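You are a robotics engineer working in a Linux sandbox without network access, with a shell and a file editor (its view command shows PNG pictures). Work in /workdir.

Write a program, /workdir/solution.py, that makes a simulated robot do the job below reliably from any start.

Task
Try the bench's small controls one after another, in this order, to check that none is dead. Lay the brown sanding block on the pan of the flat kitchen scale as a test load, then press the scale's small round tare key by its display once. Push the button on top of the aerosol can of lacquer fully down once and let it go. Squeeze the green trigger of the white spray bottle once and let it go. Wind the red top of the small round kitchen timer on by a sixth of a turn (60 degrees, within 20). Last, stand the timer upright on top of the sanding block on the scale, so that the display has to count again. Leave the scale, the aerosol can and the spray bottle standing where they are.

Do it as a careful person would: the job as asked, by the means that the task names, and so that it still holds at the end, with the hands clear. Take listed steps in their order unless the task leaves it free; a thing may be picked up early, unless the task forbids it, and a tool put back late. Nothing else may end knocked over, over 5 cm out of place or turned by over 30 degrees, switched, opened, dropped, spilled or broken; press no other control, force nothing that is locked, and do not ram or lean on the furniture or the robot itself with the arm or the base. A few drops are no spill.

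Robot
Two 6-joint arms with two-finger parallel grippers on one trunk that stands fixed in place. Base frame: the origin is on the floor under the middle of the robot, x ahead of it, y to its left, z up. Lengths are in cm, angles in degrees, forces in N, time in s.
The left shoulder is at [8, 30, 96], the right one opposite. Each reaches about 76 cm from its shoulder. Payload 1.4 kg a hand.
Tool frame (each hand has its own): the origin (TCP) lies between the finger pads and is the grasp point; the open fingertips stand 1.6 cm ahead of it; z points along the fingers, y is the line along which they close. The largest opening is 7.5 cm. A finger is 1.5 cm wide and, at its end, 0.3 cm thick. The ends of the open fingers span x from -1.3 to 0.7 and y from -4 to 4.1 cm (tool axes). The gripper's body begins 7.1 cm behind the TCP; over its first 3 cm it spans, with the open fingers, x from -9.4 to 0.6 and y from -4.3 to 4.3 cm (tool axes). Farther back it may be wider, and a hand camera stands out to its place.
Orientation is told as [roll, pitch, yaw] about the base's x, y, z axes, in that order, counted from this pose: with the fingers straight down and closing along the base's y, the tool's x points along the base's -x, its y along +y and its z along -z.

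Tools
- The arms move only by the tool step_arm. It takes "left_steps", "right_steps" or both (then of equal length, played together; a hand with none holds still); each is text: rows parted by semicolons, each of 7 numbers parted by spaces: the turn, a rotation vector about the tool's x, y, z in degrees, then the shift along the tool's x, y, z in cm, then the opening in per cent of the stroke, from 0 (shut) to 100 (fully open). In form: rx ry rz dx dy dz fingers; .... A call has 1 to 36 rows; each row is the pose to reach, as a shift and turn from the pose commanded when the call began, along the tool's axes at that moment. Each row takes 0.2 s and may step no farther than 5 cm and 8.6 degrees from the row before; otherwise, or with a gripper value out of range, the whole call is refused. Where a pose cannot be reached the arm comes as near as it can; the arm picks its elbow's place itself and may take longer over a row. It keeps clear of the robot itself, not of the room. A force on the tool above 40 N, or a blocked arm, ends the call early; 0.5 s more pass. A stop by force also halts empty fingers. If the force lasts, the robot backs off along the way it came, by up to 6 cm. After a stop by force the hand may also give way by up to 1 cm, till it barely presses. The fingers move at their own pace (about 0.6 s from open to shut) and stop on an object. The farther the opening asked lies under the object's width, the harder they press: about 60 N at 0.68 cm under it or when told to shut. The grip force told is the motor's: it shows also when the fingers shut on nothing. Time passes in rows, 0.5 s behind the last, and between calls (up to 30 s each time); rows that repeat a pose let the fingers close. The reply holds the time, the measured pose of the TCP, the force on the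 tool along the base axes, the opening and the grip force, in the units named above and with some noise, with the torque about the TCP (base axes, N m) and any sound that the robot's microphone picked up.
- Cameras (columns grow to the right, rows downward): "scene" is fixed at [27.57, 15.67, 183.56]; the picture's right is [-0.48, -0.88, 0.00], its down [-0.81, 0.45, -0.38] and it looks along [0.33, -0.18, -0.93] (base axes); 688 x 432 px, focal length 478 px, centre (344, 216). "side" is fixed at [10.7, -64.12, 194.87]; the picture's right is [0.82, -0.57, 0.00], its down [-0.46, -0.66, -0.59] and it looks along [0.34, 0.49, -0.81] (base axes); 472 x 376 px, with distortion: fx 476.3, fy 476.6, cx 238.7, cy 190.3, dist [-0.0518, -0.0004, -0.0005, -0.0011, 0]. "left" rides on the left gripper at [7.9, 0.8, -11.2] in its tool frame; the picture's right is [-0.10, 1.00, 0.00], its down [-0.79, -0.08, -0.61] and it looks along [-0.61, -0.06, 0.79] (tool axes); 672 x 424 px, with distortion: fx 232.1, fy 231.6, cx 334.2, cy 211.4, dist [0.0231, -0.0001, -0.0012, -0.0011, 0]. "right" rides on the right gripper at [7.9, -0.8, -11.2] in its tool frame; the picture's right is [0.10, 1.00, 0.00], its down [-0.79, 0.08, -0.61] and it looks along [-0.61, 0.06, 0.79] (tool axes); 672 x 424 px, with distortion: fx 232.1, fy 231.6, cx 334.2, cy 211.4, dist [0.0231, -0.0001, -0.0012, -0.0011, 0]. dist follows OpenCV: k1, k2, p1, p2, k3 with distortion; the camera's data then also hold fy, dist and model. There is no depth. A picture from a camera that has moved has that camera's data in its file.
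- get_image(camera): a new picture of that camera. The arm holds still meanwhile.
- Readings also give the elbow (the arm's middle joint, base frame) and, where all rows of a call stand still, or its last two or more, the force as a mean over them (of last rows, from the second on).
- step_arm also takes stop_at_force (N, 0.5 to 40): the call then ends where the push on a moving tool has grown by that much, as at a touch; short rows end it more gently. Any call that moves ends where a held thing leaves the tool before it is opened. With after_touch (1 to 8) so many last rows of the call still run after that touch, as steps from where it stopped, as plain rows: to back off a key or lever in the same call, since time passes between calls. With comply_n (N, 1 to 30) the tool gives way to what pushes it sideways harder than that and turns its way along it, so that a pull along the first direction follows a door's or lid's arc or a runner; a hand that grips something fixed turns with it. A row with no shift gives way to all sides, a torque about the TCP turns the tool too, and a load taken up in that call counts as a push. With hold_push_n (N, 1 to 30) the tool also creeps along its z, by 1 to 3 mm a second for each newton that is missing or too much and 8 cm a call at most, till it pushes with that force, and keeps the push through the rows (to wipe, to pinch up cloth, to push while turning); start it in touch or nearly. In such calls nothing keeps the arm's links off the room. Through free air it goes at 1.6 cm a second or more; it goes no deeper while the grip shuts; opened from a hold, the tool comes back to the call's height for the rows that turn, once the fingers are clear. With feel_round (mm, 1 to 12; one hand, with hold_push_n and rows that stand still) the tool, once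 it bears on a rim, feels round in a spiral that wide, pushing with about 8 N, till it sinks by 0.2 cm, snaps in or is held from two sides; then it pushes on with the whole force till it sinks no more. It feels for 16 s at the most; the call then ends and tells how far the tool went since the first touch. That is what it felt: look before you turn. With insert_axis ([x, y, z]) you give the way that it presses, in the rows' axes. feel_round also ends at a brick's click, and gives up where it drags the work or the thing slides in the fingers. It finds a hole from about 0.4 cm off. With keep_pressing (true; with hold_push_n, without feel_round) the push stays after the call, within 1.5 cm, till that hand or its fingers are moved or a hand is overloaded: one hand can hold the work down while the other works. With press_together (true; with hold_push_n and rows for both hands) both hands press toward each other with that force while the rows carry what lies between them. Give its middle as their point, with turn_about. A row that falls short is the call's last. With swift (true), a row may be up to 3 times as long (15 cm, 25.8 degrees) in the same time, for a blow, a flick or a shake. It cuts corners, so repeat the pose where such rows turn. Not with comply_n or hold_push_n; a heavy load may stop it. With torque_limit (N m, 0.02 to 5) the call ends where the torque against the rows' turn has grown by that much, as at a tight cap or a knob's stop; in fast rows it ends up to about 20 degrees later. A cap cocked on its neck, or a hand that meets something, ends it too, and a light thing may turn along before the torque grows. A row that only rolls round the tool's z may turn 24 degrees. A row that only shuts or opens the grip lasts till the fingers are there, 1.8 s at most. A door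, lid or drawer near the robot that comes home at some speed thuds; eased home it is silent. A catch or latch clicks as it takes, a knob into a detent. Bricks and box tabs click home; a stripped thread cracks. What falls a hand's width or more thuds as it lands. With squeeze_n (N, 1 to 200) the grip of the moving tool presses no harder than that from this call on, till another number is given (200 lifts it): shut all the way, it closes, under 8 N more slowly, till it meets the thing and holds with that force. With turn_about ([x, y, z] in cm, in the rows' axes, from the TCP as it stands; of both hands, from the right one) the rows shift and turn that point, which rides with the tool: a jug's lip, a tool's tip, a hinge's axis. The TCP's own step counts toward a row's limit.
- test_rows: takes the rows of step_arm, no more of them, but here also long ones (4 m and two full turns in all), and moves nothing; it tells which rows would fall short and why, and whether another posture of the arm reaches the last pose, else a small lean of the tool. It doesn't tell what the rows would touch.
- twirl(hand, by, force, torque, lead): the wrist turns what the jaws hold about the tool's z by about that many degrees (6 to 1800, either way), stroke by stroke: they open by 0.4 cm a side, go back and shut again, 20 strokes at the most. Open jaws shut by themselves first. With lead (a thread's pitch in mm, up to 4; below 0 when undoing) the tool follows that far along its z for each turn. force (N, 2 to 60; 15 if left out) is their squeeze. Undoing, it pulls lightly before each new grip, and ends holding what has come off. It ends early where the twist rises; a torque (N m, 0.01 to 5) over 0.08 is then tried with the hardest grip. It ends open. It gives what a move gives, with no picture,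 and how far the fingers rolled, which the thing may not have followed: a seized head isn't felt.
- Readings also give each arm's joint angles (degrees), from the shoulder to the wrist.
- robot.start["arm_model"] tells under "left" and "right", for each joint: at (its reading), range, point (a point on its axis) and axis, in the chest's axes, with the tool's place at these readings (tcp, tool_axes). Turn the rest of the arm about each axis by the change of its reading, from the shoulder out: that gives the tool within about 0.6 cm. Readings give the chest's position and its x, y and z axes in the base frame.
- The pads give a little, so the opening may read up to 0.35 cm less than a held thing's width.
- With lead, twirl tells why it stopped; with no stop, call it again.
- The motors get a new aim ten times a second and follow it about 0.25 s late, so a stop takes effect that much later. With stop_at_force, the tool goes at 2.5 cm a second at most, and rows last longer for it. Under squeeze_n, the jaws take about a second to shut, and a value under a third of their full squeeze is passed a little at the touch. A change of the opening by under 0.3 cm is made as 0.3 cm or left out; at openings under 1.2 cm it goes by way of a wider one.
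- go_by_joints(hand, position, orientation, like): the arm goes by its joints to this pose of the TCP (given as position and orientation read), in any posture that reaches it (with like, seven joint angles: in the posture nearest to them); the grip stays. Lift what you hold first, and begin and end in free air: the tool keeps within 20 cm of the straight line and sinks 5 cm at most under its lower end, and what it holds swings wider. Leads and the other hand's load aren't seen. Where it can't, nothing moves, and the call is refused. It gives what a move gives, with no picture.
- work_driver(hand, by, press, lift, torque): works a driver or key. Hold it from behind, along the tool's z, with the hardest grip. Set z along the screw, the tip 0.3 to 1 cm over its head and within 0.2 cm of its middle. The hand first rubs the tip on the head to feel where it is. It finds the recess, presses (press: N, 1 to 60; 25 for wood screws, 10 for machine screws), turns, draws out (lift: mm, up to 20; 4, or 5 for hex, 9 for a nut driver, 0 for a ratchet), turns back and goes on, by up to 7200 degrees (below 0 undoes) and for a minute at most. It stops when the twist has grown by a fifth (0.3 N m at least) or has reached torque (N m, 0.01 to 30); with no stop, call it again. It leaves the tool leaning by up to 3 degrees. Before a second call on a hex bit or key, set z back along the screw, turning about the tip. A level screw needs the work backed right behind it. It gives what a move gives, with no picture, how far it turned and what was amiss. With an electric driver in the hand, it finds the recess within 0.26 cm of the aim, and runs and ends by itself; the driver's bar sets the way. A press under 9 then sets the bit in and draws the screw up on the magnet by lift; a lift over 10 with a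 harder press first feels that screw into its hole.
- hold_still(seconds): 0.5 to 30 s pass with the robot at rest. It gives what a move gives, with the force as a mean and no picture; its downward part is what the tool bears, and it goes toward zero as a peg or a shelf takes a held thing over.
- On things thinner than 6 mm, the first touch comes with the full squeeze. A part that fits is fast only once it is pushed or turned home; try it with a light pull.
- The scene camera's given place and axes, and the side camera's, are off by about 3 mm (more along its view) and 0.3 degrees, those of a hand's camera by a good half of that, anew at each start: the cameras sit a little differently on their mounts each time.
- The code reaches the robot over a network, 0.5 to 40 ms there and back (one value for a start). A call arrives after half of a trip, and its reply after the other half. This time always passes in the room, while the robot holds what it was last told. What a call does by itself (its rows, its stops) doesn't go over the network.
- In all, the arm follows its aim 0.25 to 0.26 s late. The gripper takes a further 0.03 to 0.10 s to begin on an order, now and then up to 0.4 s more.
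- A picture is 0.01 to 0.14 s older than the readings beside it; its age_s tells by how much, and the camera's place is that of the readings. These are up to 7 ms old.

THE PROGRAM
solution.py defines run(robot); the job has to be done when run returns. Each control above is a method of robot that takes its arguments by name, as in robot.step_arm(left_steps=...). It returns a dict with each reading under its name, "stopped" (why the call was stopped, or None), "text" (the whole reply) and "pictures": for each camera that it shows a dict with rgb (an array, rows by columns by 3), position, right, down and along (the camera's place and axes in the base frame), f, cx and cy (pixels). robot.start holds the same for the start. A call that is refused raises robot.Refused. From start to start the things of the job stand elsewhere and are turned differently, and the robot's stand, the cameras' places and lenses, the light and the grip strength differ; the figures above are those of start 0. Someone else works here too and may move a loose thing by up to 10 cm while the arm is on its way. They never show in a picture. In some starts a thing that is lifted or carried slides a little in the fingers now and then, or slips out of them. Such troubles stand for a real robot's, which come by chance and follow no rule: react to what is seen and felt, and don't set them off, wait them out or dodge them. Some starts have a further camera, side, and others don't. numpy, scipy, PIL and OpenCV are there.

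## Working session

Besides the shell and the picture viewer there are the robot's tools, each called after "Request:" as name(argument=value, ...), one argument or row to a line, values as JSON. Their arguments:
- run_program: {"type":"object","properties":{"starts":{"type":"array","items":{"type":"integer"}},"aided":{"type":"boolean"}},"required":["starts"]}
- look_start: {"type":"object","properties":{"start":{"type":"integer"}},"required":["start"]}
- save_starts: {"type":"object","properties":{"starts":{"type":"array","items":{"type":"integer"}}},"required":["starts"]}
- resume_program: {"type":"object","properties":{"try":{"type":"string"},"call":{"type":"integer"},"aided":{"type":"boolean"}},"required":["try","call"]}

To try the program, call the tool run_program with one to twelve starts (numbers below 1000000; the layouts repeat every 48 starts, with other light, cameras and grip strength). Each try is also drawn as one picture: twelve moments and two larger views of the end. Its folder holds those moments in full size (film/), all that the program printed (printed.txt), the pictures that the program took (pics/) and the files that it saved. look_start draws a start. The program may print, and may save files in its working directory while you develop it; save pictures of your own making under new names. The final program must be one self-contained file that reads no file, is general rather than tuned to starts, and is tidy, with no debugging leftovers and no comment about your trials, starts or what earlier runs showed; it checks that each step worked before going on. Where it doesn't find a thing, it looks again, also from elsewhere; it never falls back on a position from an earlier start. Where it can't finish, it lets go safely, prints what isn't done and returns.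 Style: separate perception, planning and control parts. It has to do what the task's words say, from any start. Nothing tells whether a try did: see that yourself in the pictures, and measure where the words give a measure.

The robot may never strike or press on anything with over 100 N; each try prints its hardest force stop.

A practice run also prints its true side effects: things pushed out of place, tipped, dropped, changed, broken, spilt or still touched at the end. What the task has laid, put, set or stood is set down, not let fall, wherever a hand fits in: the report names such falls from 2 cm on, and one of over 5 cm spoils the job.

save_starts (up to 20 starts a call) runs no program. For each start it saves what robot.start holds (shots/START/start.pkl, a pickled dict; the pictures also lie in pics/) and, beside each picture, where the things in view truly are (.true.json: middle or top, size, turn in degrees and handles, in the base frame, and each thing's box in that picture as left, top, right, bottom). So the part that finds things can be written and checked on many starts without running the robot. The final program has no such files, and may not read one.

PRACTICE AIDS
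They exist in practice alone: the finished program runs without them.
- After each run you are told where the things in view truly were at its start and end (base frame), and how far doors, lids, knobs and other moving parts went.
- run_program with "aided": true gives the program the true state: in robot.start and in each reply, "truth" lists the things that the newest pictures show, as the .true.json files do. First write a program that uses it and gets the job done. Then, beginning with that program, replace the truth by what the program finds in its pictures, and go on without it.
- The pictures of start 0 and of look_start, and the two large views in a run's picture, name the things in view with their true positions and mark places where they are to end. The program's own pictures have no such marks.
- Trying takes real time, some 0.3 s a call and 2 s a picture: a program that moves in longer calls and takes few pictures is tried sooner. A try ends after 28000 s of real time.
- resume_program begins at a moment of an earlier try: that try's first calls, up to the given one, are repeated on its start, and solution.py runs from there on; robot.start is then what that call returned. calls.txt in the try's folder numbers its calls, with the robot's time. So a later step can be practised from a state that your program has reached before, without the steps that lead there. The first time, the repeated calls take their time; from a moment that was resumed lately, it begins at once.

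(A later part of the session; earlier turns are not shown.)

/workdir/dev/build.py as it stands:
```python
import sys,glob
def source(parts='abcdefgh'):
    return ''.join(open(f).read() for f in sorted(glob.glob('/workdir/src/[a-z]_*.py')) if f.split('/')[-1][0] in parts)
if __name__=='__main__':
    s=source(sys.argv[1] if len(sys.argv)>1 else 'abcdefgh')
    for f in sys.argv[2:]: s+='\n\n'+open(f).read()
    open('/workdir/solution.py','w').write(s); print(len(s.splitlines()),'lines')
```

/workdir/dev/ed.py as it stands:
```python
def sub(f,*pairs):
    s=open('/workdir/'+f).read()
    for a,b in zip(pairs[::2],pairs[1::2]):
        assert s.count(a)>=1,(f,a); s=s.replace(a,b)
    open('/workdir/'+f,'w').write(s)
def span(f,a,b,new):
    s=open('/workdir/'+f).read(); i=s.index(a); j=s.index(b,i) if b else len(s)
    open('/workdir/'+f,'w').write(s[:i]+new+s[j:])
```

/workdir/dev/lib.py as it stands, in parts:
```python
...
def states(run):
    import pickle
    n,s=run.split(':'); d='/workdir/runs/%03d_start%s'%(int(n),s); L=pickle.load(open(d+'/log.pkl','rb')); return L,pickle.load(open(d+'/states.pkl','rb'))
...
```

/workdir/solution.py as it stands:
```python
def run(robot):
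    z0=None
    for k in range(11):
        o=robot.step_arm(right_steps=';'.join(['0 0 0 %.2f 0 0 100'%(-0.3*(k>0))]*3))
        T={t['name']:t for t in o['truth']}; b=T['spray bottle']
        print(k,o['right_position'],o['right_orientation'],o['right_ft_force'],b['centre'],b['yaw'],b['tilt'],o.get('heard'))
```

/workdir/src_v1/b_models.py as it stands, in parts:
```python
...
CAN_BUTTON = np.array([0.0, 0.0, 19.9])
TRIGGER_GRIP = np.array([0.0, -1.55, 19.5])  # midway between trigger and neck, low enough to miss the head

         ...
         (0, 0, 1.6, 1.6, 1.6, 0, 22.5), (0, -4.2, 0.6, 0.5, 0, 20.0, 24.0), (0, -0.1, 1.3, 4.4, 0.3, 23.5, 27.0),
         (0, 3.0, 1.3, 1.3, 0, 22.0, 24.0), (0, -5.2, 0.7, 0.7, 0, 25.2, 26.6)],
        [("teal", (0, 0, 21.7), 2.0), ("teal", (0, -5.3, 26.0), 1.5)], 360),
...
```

Request:
resume_program(
  try="026_start24",
  call=59,
  aided=true,
)

```text
start 24: the program ran to its end; ended at 133 s after 11 calls; force stops 0; side effects: cleaner is still touched; picture: runs/027_start24/film.png
truly, at the start (base frame, cm): sanding block middle [53.2, 16.1, 81.5], turned -13.0 degrees; kitchen scale pan top [61.8, 0.0, 81.8], turned -90.0 degrees; kitchen scale tare button middle [51.4, -5.5, 81.9], slid to -0.0 (shut 0.0, open 0.2); lacquer spray button middle [70.0, -18.0, 99.2], slid to -0.0 (shut 0.0, open 0.3); spray bottle trigger middle [55.0, -29.9, 102.5], turned to -0.0 degrees (shut 0.0, open 20.0); dial middle [64.9, 28.5, 84.8], turned to 0.0 degrees (shut 0.0, open 355.0); kitchen timer middle [64.9, 28.5, 81.7], turned -61.0 degrees; rubber stamp middle [53.0, 25.0, 83.9], turned -90.0 degrees; spray bottle middle [55.0, -26.3, 93.5], turned 90.0 degrees; kitchen scale middle [60.0, 0.0, 80.9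], turned -90.0 degrees; middle table drawer middle [66.1, 50.0, 70.1], slid to 0.0 (shut 0.0, open 32.0); lacquer spray can middle [70.0, -18.0, 89.0], turned -90.0 degrees; right table drawer middle [66.1, -0.5, 70.1], slid to 0.0 (shut 0.0, open 32.0)
truly, at the end (base frame, cm): sanding block middle [62.4, -0.1, 83.3], turned -20.0 degrees; kitchen scale pan top [61.8, 0.0, 81.8], turned -90.0 degrees; kitchen scale tare button middle [51.4, -5.5, 81.9], slid to -0.0 (shut 0.0, open 0.2); lacquer spray button middle [70.0, -18.0, 99.2], slid to -0.0 (shut 0.0, open 0.3); spray bottle trigger middle [55.0, -29.9, 102.5], turned to -0.0 degrees (shut 0.0, open 20.0); dial middle [64.9, 28.5, 84.8], turned to 0.0 degrees (shut 0.0, open 355.0); kitchen timer middle [64.9, 28.5, 81.7], turned -61.0 degrees; spray bottle middle [55.0, -26.3, 93.5], turned 90.0 degrees; lacquer spray can middle [70.0, -18.0, 89.0], turned -90.0 degrees; kitchen scale middle [60.0, 0.0, 80.9], turned -90.0 degrees; rubber stamp middle [53.0, 25.0, 83.9], turned -90.0 degrees; right table drawer middle [66.1, -0.5, 70.1], slid to 0.0 (shut 0.0, open 32.0)
truly, parts that move: kitchen scale tare button slides from 0 (shut) to 2 (open) mm: -0 at the start, -0 to 2 on the way, -0 at the end; lacquer spray button slides from 0 (shut) to 3 (open) mm: -0 at the start, -0 to -0 on the way, -0 at the end; spray bottle trigger turns from 0 (shut) to 20 (open) degrees: -0 at the start, -0 to -0 on the way, -0 at the end; dial turns from 0 (shut) to 355 (open) degrees: 0 at the start, 0 to 0 on the way, 0 at the end; middle table drawer slides from 0 (shut) to 320 (open) mm: 0 at the start, 0 to 0 on the way, 0 at the end; right table drawer slides from 0 (shut) to 320 (open) mm: 0 at the start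, 0 to 0 on the way, 0 at the end
0 [53.93, -27.47, 99.82] [140.3, -84.1, -141.3] [-3.0, 0.5, 0.9] [55.0, -26.3, 93.5] 90.0 0 None
1 [53.98, -27.49, 99.65] [137.3, -84.6, -138.2] [-2.3, 0.0, 0.2] [55.0, -26.3, 93.5] 90.0 0 None
2 [54.02, -27.51, 99.52] [133.2, -85.0, -134.2] [0.5, 1.0, -3.1] [55.0, -26.3, 93.5] 90.0 0 None
3 [54.02, -27.51, 99.81] [132.9, -85.0, -133.9] [-0.9, 0.7, -3.4] [55.0, -26.3, 93.5] 90.0 0 None
4 [53.93, -27.53, 100.17] [133.7, -85.0, -134.7] [-0.2, 1.0, -2.8] [55.0, -26.3, 93.5] 90.0 0 None
5 [53.92, -27.54, 100.42] [133.2, -85.0, -134.2] [-0.6, 0.9, -2.6] [55.0, -26.3, 93.5] 90.0 0 None
6 [53.94, -27.68, 100.67] [133.1, -85.1, -134.0] [0.5, 0.9, -3.1] [55.0, -26.3, 93.5] 90.0 0 None
7 [53.82, -27.67, 100.88] [130.9, -85.3, -131.8] [0.1, 1.2, -3.1] [55.0, -26.3, 93.5] 90.0 0 None
8 [53.76, -27.72, 100.94] [127.6, -85.5, -128.5] [-1.1, 0.4, -3.9] [55.0, -26.3, 93.5] 90.0 0 None
9 [53.71, -27.71, 101.01] [123.0, -85.8, -124.0] [-0.6, 0.4, -3.8] [55.0, -26.3, 93.5] 90.0 0 None
10 [53.69, -27.71, 101.03] [118.1, -86.1, -119.0] [-1.2, 0.3, -4.2] [55.0, -26.3, 93.5] 90.0 0 None
```

```bash
cd /workdir/dev; cat x1.py | head -30; grep -l click ../runs/0{04,05,06,07,08,09,10,11,12,13,14,15,16,17,18,19,20,21}*/{printed,out}.txt 2>/dev/null; python3 - <<'E'
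from lib import *
L,SS=states('26:24')
for i in (50,51,52,53):
    n,k,o=L[i]; print(i,n,{a:b for a,b in k.items()}); print(o['right_position'],o['right_orientation'],o['right_ft_force'],o.get('heard'))
E
```

```text
def _run(robot):
    job=Job(robot); job.survey()
    for az,tilt,mode in((-15,87,'s'),(0,0,'s'),(-15,87,'k')):
        if tilt:
            axes=tool_axes(az,tilt); work=pose(CAN_BUTTON-axes@[.85,0,-.5],axes)
        else:
            for tilt in range(35,80,2):
                axes=tool_axes(5,tilt); work=pose(CAN_BUTTON+.55*UP-axes@TIP,axes); A=job.arms['right']
                if A.slack(A.postures(job.places['can']@np.array([work,backed(work,3,2)]))).min()>4: break
        ap=Approach('right',0.,backed(work,3,2),work,3)
        hand,ap=job.reach('can',lambda:ap); job.close_in(hand,'can',ap.standoff,shifted(work,.9*UP))
        P=job.places['can']; hand.follow([P@work],pace=.4)
        say('CASE',az,tilt,mode,hand.reading)
        def rep(f): say('X',f,(hand.command-hand.reading).round(1),change_between(hand.pose,hand.arm.poses(hand.command+hand.arm.offsets)[0]).round(1),change_between(P@work,hand.pose)[:3].round(1),hand.readings.get('right_mean force'),_TRUTH['lacquer spray button']['now'],_TRUTH['lacquer spray can']['centre'])
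        try:
            if mode=='s':
                for f in (4,6,7,8,9,10,11,12,13,14,15,16,17):
                    hand.send(hand.commands(np.array([P@work]*4),f,transform(P,CAN_BUTTON))); rep(f)
            else:
                hand.bear_down(P@work,[3,6],transform(P,CAN_BUTTON))
                down=-hand.arm.poses(hand.command)[0][2,:3]
                hand.send(hand.commands(np.array([P@work]*8),[9,12,14,14,14,14,14,14],transform(P,CAN_BUTTON)),hold_push_n=12,insert_axis=[float(x) for x in down],keep_pressing=True); rep('k')
                hand.readings.update(robot.hold_still(seconds=1)); rep('k'); return
        except Interrupted: pass
        hand.follow([P@shifted(work,2*UP),P@ap.standoff],pace=1)
../runs/010_start0/out.txt
../runs/011_start0/out.txt
../runs/012_start0/out.txt
../runs/013_start13/out.txt
../runs/016_start0/out.txt
../runs/017_start0/out.txt
../runs/018_start0/out.txt
../runs/019_start0/out.txt
../runs/019_start13/out.txt
../runs/020_start0/out.txt
../runs/021_start0/out.txt
50 step_arm {'right_steps': '0.084 0.845 -0.434 0.959 -0.184 0.360 0.000;-0.016 1.463 -0.852 1.785 -0.192 0.834 0.000;-0.016 1.463 -0.851 1.920 -0.214 1.390 0.000;-0.016 1.464 -0.850 2.090 -0.241 2.089 0.000;-0.016 1.464 -0.848 2.279 -0.272 2.865 0.000;-0.016 1.464 -0.846 2.468 -0.303 3.640 0.000;-0.016 1.465 -0.845 2.638 -0.330 4.339 0.000;-0.016 1.465 -0.844 2.773 -0.352 4.894 0.000;-0.016 1.465 -0.843 2.860 -0.367 5.250 0.000;-0.016 1.465 -0.843 2.890 -0.372 5.372 0.000;-0.016 1.465 -0.843 2.890 -0.372 5.372 0.000;-0.016 1.465 -0.843 2.890 -0.372 5.372 0.000'}
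[70.5, -18.22, 102.08] [57.4, -85.2, -71.6] [-5.8, -0.9, 0.7] None
51 get_image {'camera': 'right'}Traceback (most recent call last):
  File "<stdin>", line 4, in <module>
KeyError: 'right_position'
```

```bash
cd /workdir/dev; grep -h " X \|CASE\|HEARD\|STOP" ../runs/021_start0/out.txt ../runs/020_start0/out.txt | cut -c1-210 | head -70
```

```text
 82.7 #45 HEARD click
100.1 #51 HEARD click
124.8 #63 HEARD click
 96.7 #56 HEARD click
116.8 #64 HEARD click
```

```bash
cd /workdir/dev; grep -H " X \|CASE\|HEARD\|STOP" ../runs/01[6-9]_start*/out.txt | cut -c9-230 | head -90
```

```text
016_start0/out.txt: 83.2 #44 HEARD click
016_start0/out.txt:108.8 #58 STOP stopped in row 13 (right hand): the arm was blocked (hand on something outside); the commanded pose is now the measured one
016_start0/out.txt:108.8 #58 HEARD click
017_start0/out.txt: 40.7 #23 CASE -15 -4 s [ 16.6  51.4  67.2 -26.  123.8   3.7]
017_start0/out.txt: 41.8 #24 X 4 [0.1 2.5 1.  4.  0.6 0.1] [-0.7 -0.2 -5.1 -2.   7.2 -0.5] [-0.06 -0.15 -0.55] [0.2, 0.5, 5.0] -0.0 [70.0, -18.0, 89.0]
017_start0/out.txt: 42.7 #25 X 7 [ 0.   3.7  2.1  6.7  0.5 -0. ] [-1.5 -0.5 -8.3 -3.5 12.1 -0.4] [-0.07 -0.05 -0.66] [-1.1, 0.0, 7.8] 0.03 [70.0, -18.0, 89.0]
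017_start0/out.txt: 44.1 #26 STOP stopped in row 2 (right hand): the arm was blocked (hand on something outside); the commanded pose is now the measured one
017_start0/out.txt: 44.1 #26 HEARD click
018_start0/out.txt: 51.5 #33 CASE -15 -0.5 6 14 [ 18.9  44.4  78.8 -28.9 126.4   4.7]
018_start0/out.txt: 56.4 #35 STOP stopped in row 15 (right hand): the arm was blocked (hand on something outside); the commanded pose is now the measured one
018_start0/out.txt: 56.4 #35 HEARD click
018_start0/out.txt: 57.9 #37 X up [70.64, -18.12, 103.79] [3.7, 1.7, -2.9] -0.0
018_start0/out.txt: 74.7 #48 CASE -15 -0.5 0 14 [ 18.8  44.4  78.6 -28.6 126.3   4.9]
018_start0/out.txt: 80.3 #49 X [  0.84   0.12  -0.36   4.   -12.21  -0.34] [-1.4, -1.5, 8.1] 0.05 [70.5, -17.9, 89.2] {'stopped': None, 'time_s': 80.3, 'stops so far': 1}
018_start0/out.txt: 86.3 #50 STOP stopped in row 25 (right hand): the arm was blocked (hand on something outside); the commanded pose is now the measured one
018_start0/out.txt: 86.3 #50 HEARD click
018_start0/out.txt: 87.8 #52 X up [70.72, -18.15, 104.42] [2.0, 1.5, -2.6] -0.0
018_start0/out.txt:106.0 #64 CASE -15 -0.5 7 20 [ 18.8  44.1  79.  -28.3 127.    4.7]
018_start0/out.txt:109.9 #66 STOP stopped in row 10 (right hand): the arm was blocked (hand on something outside); the commanded pose is now the measured one
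018_start0/out.txt:109.9 #66 HEARD click
018_start0/out.txt:111.4 #68 X up [71.04, -18.3, 103.07] [2.1, 0.9, -3.6] -0.0
019_start0/out.txt: 51.7 #33 CASE -15 87 s [ 19.3  44.6  78.4 -28.9 127.3   4.5]
019_start0/out.txt: 53.2 #34 X 4 [ 0.   2.4  1.1  4.6 -0.1  0.3] [-0.8 -0.2 -5.1 -2.3  7.6  0.1] [-0.2  0.1 -0.5] [-1.47, -0.74, 4.31] -0.0 [70.0, -18.0, 89.0]
019_start0/out.txt: 54.5 #35 X 6 [ 0.   3.3  1.3  7.6 -0.2  0.1] [-1.4 -0.3 -7.2 -3.7 11.6  0.2] [-0.2  0.1 -0.6] [3.78, 0.45, 6.81] 0.01 [70.0, -18.0, 89.0]
019_start0/out.txt: 55.8 #36 X 7 [ 0.   3.8  1.6  8.7 -0.3  0.1] [-1.7 -0.4 -8.3 -4.3 13.3  0.3] [-0.3  0.  -0.7] [0.19, -0.42, 7.3] 0.06 [70.0, -18.0, 89.0]
019_start0/out.txt: 57.6 #37 STOP stopped in row 4 (right hand): the arm was blocked (hand on something outside); the commanded pose is now the measured one
019_start0/out.txt: 74.9 #48 CASE 0 55 s [12.5 54.  34.  36.5 99.1  7.4]
019_start0/out.txt: 76.4 #49 X 4 [-0.2  0.1  4.2  1.6 -0.7  0.1] [-1.4 -0.3 -3.5 -0.7  5.8  0.3] [-0.1 -0.1 -0. ] [-2.4, -0.5, 2.65] -0.0 [70.0, -18.0, 89.0]
019_start0/out.txt: 77.8 #50 X 6 [-0.2  1.7  2.7  5.9 -0.6  0.1] [-2.4 -0.5 -5.3 -1.6 10.2  0.2] [ 0.2  0.  -0.1] [6.27, 1.35, 6.93] -0.0 [70.0, -18.0, 89.0]
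019_start0/out.txt: 79.1 #51 X 7 [-0.1  2.3  2.3  7.5 -0.5  0.1] [-2.9 -0.5 -6.1 -2.  12.   0.3] [ 0.2 -0.1 -0.2] [4.74, 1.27, 6.84] 0.01 [70.0, -18.0, 89.0]
019_start0/out.txt: 80.4 #52 X 8 [-0.1  3.2  2.2  7.8 -0.7  0.1] [-3.1 -0.5 -6.9 -2.1 13.1  0.4] [-0.1 -0.1 -0.2] [0.25, -0.05, 6.27] 0.03 [70.0, -18.0, 89.0]
019_start0/out.txt: 81.8 #53 X 9 [-0.1  3.6  2.5  8.8 -0.7  0.1] [-3.5 -0.6 -7.8 -2.4 14.7  0.4] [-0.1 -0.2 -0.3] [0.33, -0.36, 7.57] 0.07 [70.0, -18.0, 89.0]
019_start0/out.txt: 83.6 #54 STOP stopped in row 4 (right hand): the arm was blocked (hand on something outside); the commanded pose is now the measured one
019_start0/out.txt: 83.6 #54 HEARD click
019_start0/out.txt:103.2 #68 CASE -15 87 k [ 19.2  44.9  77.6 -28.2 128.1   4.7]
019_start0/out.txt:106.9 #70 STOP stopped in row 8 (right hand): the arm was blocked (hand on something outside); the commanded pose is now the measured one
019_start0/out.txt:106.9 #70 HEARD click
019_start13/out.txt: 38.1 #22 CASE -15 87 s [ 16.5  20.3 117.6 -46.4 121.6  -0.5]
019_start13/out.txt: 39.6 #23 X 4 [-0.1  1.8  1.3  4.9  0.2  0.1] [-1.  -0.4 -4.3 -2.1  7.6 -0.3] [-0.1 -0.1 -0.5] [-1.02, -0.32, 4.37] -0.0 [60.0, -23.0, 89.0]
019_start13/out.txt: 40.9 #24 X 6 [-0.1  2.4  1.8  7.4  0.2  0.1] [-1.7 -0.6 -6.1 -3.1 11.1 -0.4] [-0.1 -0.1 -0.7] [0.24, 0.37, 7.23] -0.0 [60.0, -23.0, 89.0]
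019_start13/out.txt: 42.3 #25 X 7 [-0.1  2.8  2.1  8.5  0.1 -0. ] [-2.  -0.7 -7.  -3.6 12.9 -0.2] [-0.1 -0.1 -0.7] [0.24, -0.02, 7.82] 0.04 [60.0, -23.0, 89.0]
019_start13/out.txt: 43.6 #26 X 8 [-0.1  3.   2.4  9.6  0.1 -0.1] [-2.4 -0.8 -7.7 -4.2 14.5 -0.2] [-0.1 -0.1 -0.8] [-1.11, -0.01, 8.32] 0.09 [60.0, -23.0, 89.0]
019_start13/out.txt: 44.9 #27 HEARD click
019_start13/out.txt: 44.9 #27 X 9 [-0.1  3.4  2.6 10.9  0.1 -0.1] [-2.8 -0.9 -8.6 -4.7 16.2 -0.2] [-0.1 -0.1 -0.9] [0.07, 0.67, 8.28] 0.13 [60.0, -23.0, 89.0]
019_start13/out.txt: 46.2 #28 X 10 [-0.1  3.6  2.9 12.   0.1 -0.2] [-3.2 -1.  -9.4 -5.2 17.8 -0.2] [-0.1 -0.1 -1. ] [-0.22, 0.23, 10.17] 0.16 [60.0, -23.0, 89.0]
019_start13/out.txt: 48.1 #29 STOP stopped in row 4 (right hand): the arm was blocked (hand on something outside); the commanded pose is now the measured one
019_start13/out.txt: 72.7 #45 CASE 0 35 s [ 8.2 39.1 47.9 54.7 91.8 -0.4]
019_start13/out.txt: 74.0 #46 X 4 [-0.3  1.3  0.9  2.7 -0.  -0.3] [-1.2 -0.4 -2.1 -0.7  4.9 -0. ] [0.  0.1 0.2] [-2.87, -0.26, 1.78] -0.0 [60.0, -23.0, 89.0]
019_start13/out.txt: 75.3 #47 X 6 [-0.2  1.8  1.6  3.7 -0.1 -0.3] [-1.8 -0.4 -3.1 -1.   7.1  0.1] [0.1 0.  0.1] [-2.94, -0.12, 3.35] -0.0 [60.0, -23.0, 89.0]
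019_start13/out.txt: 76.6 #48 X 7 [-0.2  2.2  1.8  4.4 -0.1 -0.3] [-2.1 -0.4 -3.6 -1.1  8.3  0.1] [0. 0. 0.] [-3.98, -0.31, 3.55] -0.0 [60.0, -23.0, 89.0]
019_start13/out.txt: 78.0 #49 HEARD click
019_start13/out.txt: 78.0 #49 X 8 [-0.2  2.7  1.8  5.1 -0.1 -0.3] [-2.4 -0.5 -4.1 -1.2  9.5  0.1] [0. 0. 0.] [-1.33, 0.03, 5.34] 0.0 [60.0, -23.0, 89.0]
019_start13/out.txt: 79.3 #50 HEARD click
019_start13/out.txt: 79.3 #50 X 9 [-0.1  3.1  1.5  6.2 -0.  -0.3] [-2.7 -0.4 -4.4 -1.5 10.7  0.1] [ 0.  -0.1 -0.2] [4.25, 1.54, 10.2] 0.15 [60.0, -23.0, 89.0]
019_start13/out.txt: 80.6 #51 X 10 [-0.1  3.5  1.8  6.6 -0.  -0.3] [-3.  -0.5 -5.  -1.6 11.8  0.2] [-0.  -0.1 -0.2] [-0.69, 0.54, 7.36] 0.09 [60.0, -23.0, 89.0]
019_start13/out.txt: 82.0 #52 X 11 [-0.1  3.9  2.   7.2 -0.  -0.2] [-3.3 -0.5 -5.4 -1.7 12.9  0.1] [-0.  -0.1 -0.2] [-3.47, 0.15, 6.57] 0.12 [60.0, -23.0, 89.0]
019_start13/out.txt: 83.3 #53 X 12 [-0.1  4.   2.3  7.6 -0.  -0.2] [-3.6 -0.5 -5.7 -1.8 13.9  0.1] [-0.1 -0.1 -0.4] [-0.68, 0.33, 9.69] 0.22 [60.0, -23.0, 89.0]
019_start13/out.txt: 84.6 #54 X 13 [-0.1  4.1  3.   7.7  0.  -0.2] [-3.9 -0.6 -6.1 -2.  14.7  0. ] [-0.1 -0.1 -0.5] [-3.3, 0.39, 8.38] 0.22 [60.0, -23.0, 89.0]
019_start13/out.txt: 86.0 #55 X 14 [-0.2  4.4  3.3  8.2 -0.1 -0.2] [-4.3 -0.7 -6.5 -2.  15.8 -0. ] [-0.1  0.  -0.5] [-2.5, -0.26, 9.53] 0.26 [60.0, -23.0, 89.0]
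019_start13/out.txt: 87.3 #56 X 15 [-0.2  5.2  2.8  9.5 -0.1 -0.2] [-4.6 -0.7 -7.  -2.2 17.3 -0. ] [-0.1  0.  -0.5] [3.73, 0.84, 14.96] 0.3 [60.0, -23.0, 89.0]
019_start13/out.txt: 88.6 #57 X 16 [-0.2  5.6  2.7 10.3  0.  -0.3] [-4.9 -0.8 -7.4 -2.5 18.4  0.1] [-0.2  0.  -0.6] [-0.08, 0.48, 13.44] 0.3 [60.0, -23.0, 89.0]
019_start13/out.txt: 90.0 #58 X 17 [-0.2  5.9  3.  10.9 -0.  -0.2] [-5.3 -0.8 -7.7 -2.5 19.6 -0. ] [-0.2  0.  -0.7] [-0.04, 0.55, 14.6] 0.3 [60.0, -23.0, 89.0]
019_start13/out.txt:108.3 #68 CASE -15 87 k [ 17.1  20.  117.8 -46.4 122.7  -0.1]
019_start13/out.txt:111.8 #70 STOP stopped in row 8 (right hand): the arm was blocked (hand on something outside); the commanded pose is now the measured one
019_start13/out.txt:111.8 #70 HEARD click
```

```bash
cd /workdir/dev; cat > x2.py <<'E'
from lib import *
import sys
L,SS=states(sys.argv[1]); i=int(sys.argv[2]); n,k,o=L[i]
print(k); print(o['text'][:600])
k=dict(k,stop_at_force=float(sys.argv[3]))
open('/workdir/solution.py','w').write('def run(robot):\n    o=robot.step_arm(**%r)\n    print(o["text"][:700])\n    print([(t["name"],t.get("now"),t["centre"]) for t in o["truth"] if "lacq" in t["name"]])\n'%k)
E
python3 x2.py 26:24 52 18
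```

```text
{'right_steps': '0.188 -0.156 0.084 0.466 -0.127 -0.063 0.000;0.425 0.200 -0.153 1.034 -0.268 -0.143 0.000;0.626 0.173 -0.151 1.245 -0.327 -0.146 0.000;0.946 3.448 -2.221 3.689 -0.686 -0.360 0.000;1.265 6.722 -4.293 6.098 -1.107 -0.681 0.000;1.518 10.010 -6.360 8.361 -1.567 -1.096 0.000;1.771 13.301 -8.423 10.578 -2.082 -1.609 0.000;2.024 16.594 -10.482 12.740 -2.651 -2.217 0.000;2.277 19.889 -12.538 14.843 -3.272 -2.917 0.000;2.531 23.186 -14.591 16.880 -3.943 -3.706 0.000;2.785 26.485 -16.640 18.845 -4.659 -4.580 0.000;3.168 31.438 -19.706 21.646 -5.814 -6.042 0.000;3.168 31.438 -19.706 21.646 -5.814 -6.042 0.000;3.168 31.438 -19.706 21.646 -5.814 -6.042 0.000;3.168 31.438 -19.706 21.646 -5.814 -6.042 0.000;3.168 31.438 -19.706 21.646 -5.814 -6.042 0.000;2.849 27.310 -17.151 19.325 -4.845 -4.811 0.000;2.531 23.186 -14.591 16.880 -3.943 -3.706 0.000;2.214 19.065 -12.025 14.324 -3.112 -2.734 0.000;1.897 14.947 -9.453 11.666 -2.360 -1.902 0.000;1.581 10.833 -6.876 8.920 -1.690 -1.215 0.000;1.265 6.722 -4.293 6.098 -1.107 -0.681 0.000;1.012 3.436 -2.222 3.795 -0.707 -0.364 0.000;1.012 3.436 -2.222 3.795 -0.707 -0.364 0.000;1.012 3.436 -2.222 3.795 -0.707 -0.364 0.000'}
time_s: 103.2
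left_position: [31.83, 36.29, 108.66]
left_orientation: [2.6, -45.4, -24.1]
left_ft_force: [-1.1, -2.0, -1.2]
left_mean force: [-0.03, -1.36, -1.1]
left_ft_torque: [0.03, -0.01, 0.05]
left_opening: 7.49
left_grip_force: 0.0
left_joint angles: [-27.6, -22.0, 0.0, 104.7, 63.2, 58.0, -40.5]
left_elbow: [-1.0, 26.3, 120.49]
right_position: [70.44, -18.41, 100.75]
right_orientation: [62.0, -85.3, -76.9]
right_ft_force: [1.0, 0.4, 1.8]
right_mean force: [1.15, 0.78, 2.18]
right_ft_torque: [0.06, -0.08, -0.04]
right_opening: 0.0
right_grip_force: 21.0
right_joint angles: [17.7, 42.9, 0.
```

Request:
resume_program(
  try="026_start24",
  call=51,
  aided=true,
)

```text
start 24: the program ran to its end; ended at 108 s after 1 calls; force stops 0; side effects: lacquer button is still touched; picture: runs/028_start24/film.png
truly, at the start (base frame, cm): sanding block middle [53.2, 16.1, 81.5], turned -13.0 degrees; kitchen scale pan top [61.8, 0.0, 81.8], turned -90.0 degrees; kitchen scale tare button middle [51.4, -5.5, 81.9], slid to -0.0 (shut 0.0, open 0.2); lacquer spray button middle [70.0, -18.0, 99.2], slid to -0.0 (shut 0.0, open 0.3); spray bottle trigger middle [55.0, -29.9, 102.5], turned to -0.0 degrees (shut 0.0, open 20.0); dial middle [64.9, 28.5, 84.8], turned to 0.0 degrees (shut 0.0, open 355.0); kitchen timer middle [64.9, 28.5, 81.7], turned -61.0 degrees; rubber stamp middle [53.0, 25.0, 83.9], turned -90.0 degrees; spray bottle middle [55.0, -26.3, 93.5], turned 90.0 degrees; kitchen scale middle [60.0, 0.0, 80.9], turned -90.0 degrees; middle table drawer middle [66.1, 50.0, 70.1], slid to 0.0 (shut 0.0, open 32.0); lacquer spray can middle [70.0, -18.0, 89.0], turned -90.0 degrees; right table drawer middle [66.1, -0.5, 70.1], slid to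 0.0 (shut 0.0, open 32.0)
truly, at the end (base frame, cm): sanding block middle [62.4, -0.1, 83.3], turned -20.0 degrees; kitchen scale pan top [61.8, 0.0, 81.8], turned -90.0 degrees; kitchen scale tare button middle [51.4, -5.5, 81.9], slid to -0.0 (shut 0.0, open 0.2); lacquer spray button middle [70.0, -18.0, 99.1], slid to 0.02 (shut 0.0, open 0.3); spray bottle trigger middle [55.0, -29.9, 102.5], turned to -0.0 degrees (shut 0.0, open 20.0); dial middle [64.9, 28.5, 84.8], turned to 0.0 degrees (shut 0.0, open 355.0); kitchen timer middle [64.9, 28.5, 81.7], turned -61.0 degrees; lacquer spray can middle [70.0, -18.0, 89.0], turned -90.0 degrees; spray bottle middle [55.0, -26.3, 93.5], turned 90.0 degrees; kitchen scale middle [60.0, 0.0, 80.9], turned -90.0 degrees; rubber stamp middle [53.0, 25.0, 83.9], turned -90.0 degrees; right table drawer middle [66.1, -0.5, 70.1], slid to 0.0 (shut 0.0, open 32.0); black plaque middle [105.0, -14.9, 82.7], turned -92.0 degrees; drying batten middle [105.0, -27.0, 80.9], turned -93.0 degrees; drying batten middle [105.0, -3.0, 80.9], turned -88.0 degrees
truly, parts that move: kitchen scale tare button slides from 0 (shut) to 2 (open) mm: -0 at the start, -0 to 2 on the way, -0 at the end; lacquer spray button slides from 0 (shut) to 3 (open) mm: -0 at the start, -0 to 0.2 on the way, 0.2 at the end; spray bottle trigger turns from 0 (shut) to 20 (open) degrees: -0 at the start, -0 to -0 on the way, -0 at the end; dial turns from 0 (shut) to 355 (open) degrees: 0 at the start, 0 to 0 on the way, 0 at the end; middle table drawer slides from 0 (shut) to 320 (open) mm: 0 at the start, 0 to 0 on the way, 0 at the end; right table drawer slides from 0 (shut) to 320 (open) mm: 0 at the start, 0 to 0 on the way, 0 at the end
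time_s: 107.6
left_position: [31.82, 36.29, 108.64]
left_orientation: [2.6, -45.4, -24.1]
left_ft_force: [0.7, -0.2, 0.3]
left_ft_torque: [-0.01, 0.02, 0.01]
left_opening: 7.49
left_grip_force: 0.0
left_joint angles: [-27.6, -22.0, 0.0, 104.6, 63.2, 58.0, -40.5]
left_elbow: [-1.01, 26.31, 120.51]
right_position: [70.24, -18.43, 100.8]
right_orientation: [65.9, -85.1, -80.5]
right_ft_force: [-7.7, -2.2, 0.8]
right_ft_torque: [0.01, -0.37, 0.01]
right_opening: 0.0
right_grip_force: 21.1
right_joint angles: [17.7, 42.4, 0.0, 83.3, -33.4, 122.1, 5.7]
right_elbow: [24.89, -24.02, 115.5]
right joints allow a turn about the tool's z of: [110.0, -120.0]
chest position: [0.03, -0.02, 95.99]
chest axe
[('lacquer spray button', 0.0, [70.0, -18.0, 99.2]), ('lacquer spray can', None, [70.0, -18.0, 89.0])]
```

```bash
cd /workdir; sed -i 's/print(o\["text"\]\[:700\])/print(o["stopped"],o["text"][700:])/' solution.py dev/x2.py; cat runs/028_start24/calls.txt | tail -3; ls runs/028_start24
```

```text
50 97.5 s step_arm
51 97.6 s get_image
52 107.6 s step_arm
calls.txt
film
film.png
pics
printed.txt
solution.py
```

Request:
resume_program(
  try="026_start24",
  call=51,
  aided=true,
)

```text
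start 24: the program ran to its end; ended at 108 s after 1 calls; force stops 0; side effects: lacquer button is still touched; picture: runs/029_start24/film.png
truly, at the start (base frame, cm): sanding block middle [53.2, 16.1, 81.5], turned -13.0 degrees; kitchen scale pan top [61.8, 0.0, 81.8], turned -90.0 degrees; kitchen scale tare button middle [51.4, -5.5, 81.9], slid to -0.0 (shut 0.0, open 0.2); lacquer spray button middle [70.0, -18.0, 99.2], slid to -0.0 (shut 0.0, open 0.3); spray bottle trigger middle [55.0, -29.9, 102.5], turned to -0.0 degrees (shut 0.0, open 20.0); dial middle [64.9, 28.5, 84.8], turned to 0.0 degrees (shut 0.0, open 355.0); kitchen timer middle [64.9, 28.5, 81.7], turned -61.0 degrees; rubber stamp middle [53.0, 25.0, 83.9], turned -90.0 degrees; spray bottle middle [55.0, -26.3, 93.5], turned 90.0 degrees; kitchen scale middle [60.0, 0.0, 80.9], turned -90.0 degrees; middle table drawer middle [66.1, 50.0, 70.1], slid to 0.0 (shut 0.0, open 32.0); lacquer spray can middle [70.0, -18.0, 89.0], turned -90.0 degrees; right table drawer middle [66.1, -0.5, 70.1], slid to 0.0 (shut 0.0, open 32.0)
truly, at the end (base frame, cm): sanding block middle [62.4, -0.1, 83.3], turned -20.0 degrees; kitchen scale pan top [61.8, 0.0, 81.8], turned -90.0 degrees; kitchen scale tare button middle [51.4, -5.5, 81.9], slid to -0.0 (shut 0.0, open 0.2); lacquer spray button middle [70.0, -18.0, 99.1], slid to 0.02 (shut 0.0, open 0.3); spray bottle trigger middle [55.0, -29.9, 102.5], turned to -0.0 degrees (shut 0.0, open 20.0); dial middle [64.9, 28.5, 84.8], turned to 0.0 degrees (shut 0.0, open 355.0); kitchen timer middle [64.9, 28.5, 81.7], turned -61.0 degrees; lacquer spray can middle [70.0, -18.0, 89.0], turned -90.0 degrees; spray bottle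 middle [55.0, -26.3, 93.5], turned 90.0 degrees; kitchen scale middle [60.0, 0.0, 80.9], turned -90.0 degrees; rubber stamp middle [53.0, 25.0, 83.9], turned -90.0 degrees; right table drawer middle [66.1, -0.5, 70.1], slid to 0.0 (shut 0.0, open 32.0); black plaque middle [105.0, -14.9, 82.7], turned -92.0 degrees; drying batten middle [105.0, -27.0, 80.9], turned -93.0 degrees; drying batten middle [105.0, -3.0, 80.9], turned -88.0 degrees
truly, parts that move: kitchen scale tare button slides from 0 (shut) to 2 (open) mm: -0 at the start, -0 to -0 on the way, -0 at the end; lacquer spray button slides from 0 (shut) to 3 (open) mm: -0 at the start, -0 to 0.2 on the way, 0.2 at the end; spray bottle trigger turns from 0 (shut) to 20 (open) degrees: -0 at the start, -0 to -0 on the way, -0 at the end; dial turns from 0 (shut) to 355 (open) degrees: 0 at the start, 0 to 0 on the way, 0 at the end; middle table drawer slides from 0 (shut) to 320 (open) mm: 0 at the start, 0 to 0 on the way, 0 at the end; right table drawer slides from 0 (shut) to 320 (open) mm: 0 at the start, 0 to 0 on the way, 0 at the end
stopped in row 12 (right hand): the force on the tool changed by as much as was asked; the commanded pose now lies on the row's line, as far along as the tool got : [[1.0, 0.0, -0.0001], [0.0, 1.0, 0.0], [0.0001, 0.0, 1.0]]
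heard: click
stopped in row 12 (right hand): the force on the tool changed by as much as was asked; the commanded pose now lies on the row's line, as far along as the tool got
[('lacquer spray button', 0.0, [70.0, -18.0, 99.2]), ('lacquer spray can', None, [70.0, -18.0, 89.0])]
```

```bash
cd /workdir/dev; python3 - <<'E'
from ed import *
sub('src/b_models.py','np.array([0.0, -1.55, 19.5])','np.array([0.0, -1.55, 20.0])','(0, 3.0, 1.3, 1.3, 0, 22.0, 24.0)','(0, 3.0, 1.3, 1.3, 0, 22.4, 24.0)')
E
cd ..; python3 dev/build.py abcdefgh dev/wrap.py
```

```text
1735 lines
```

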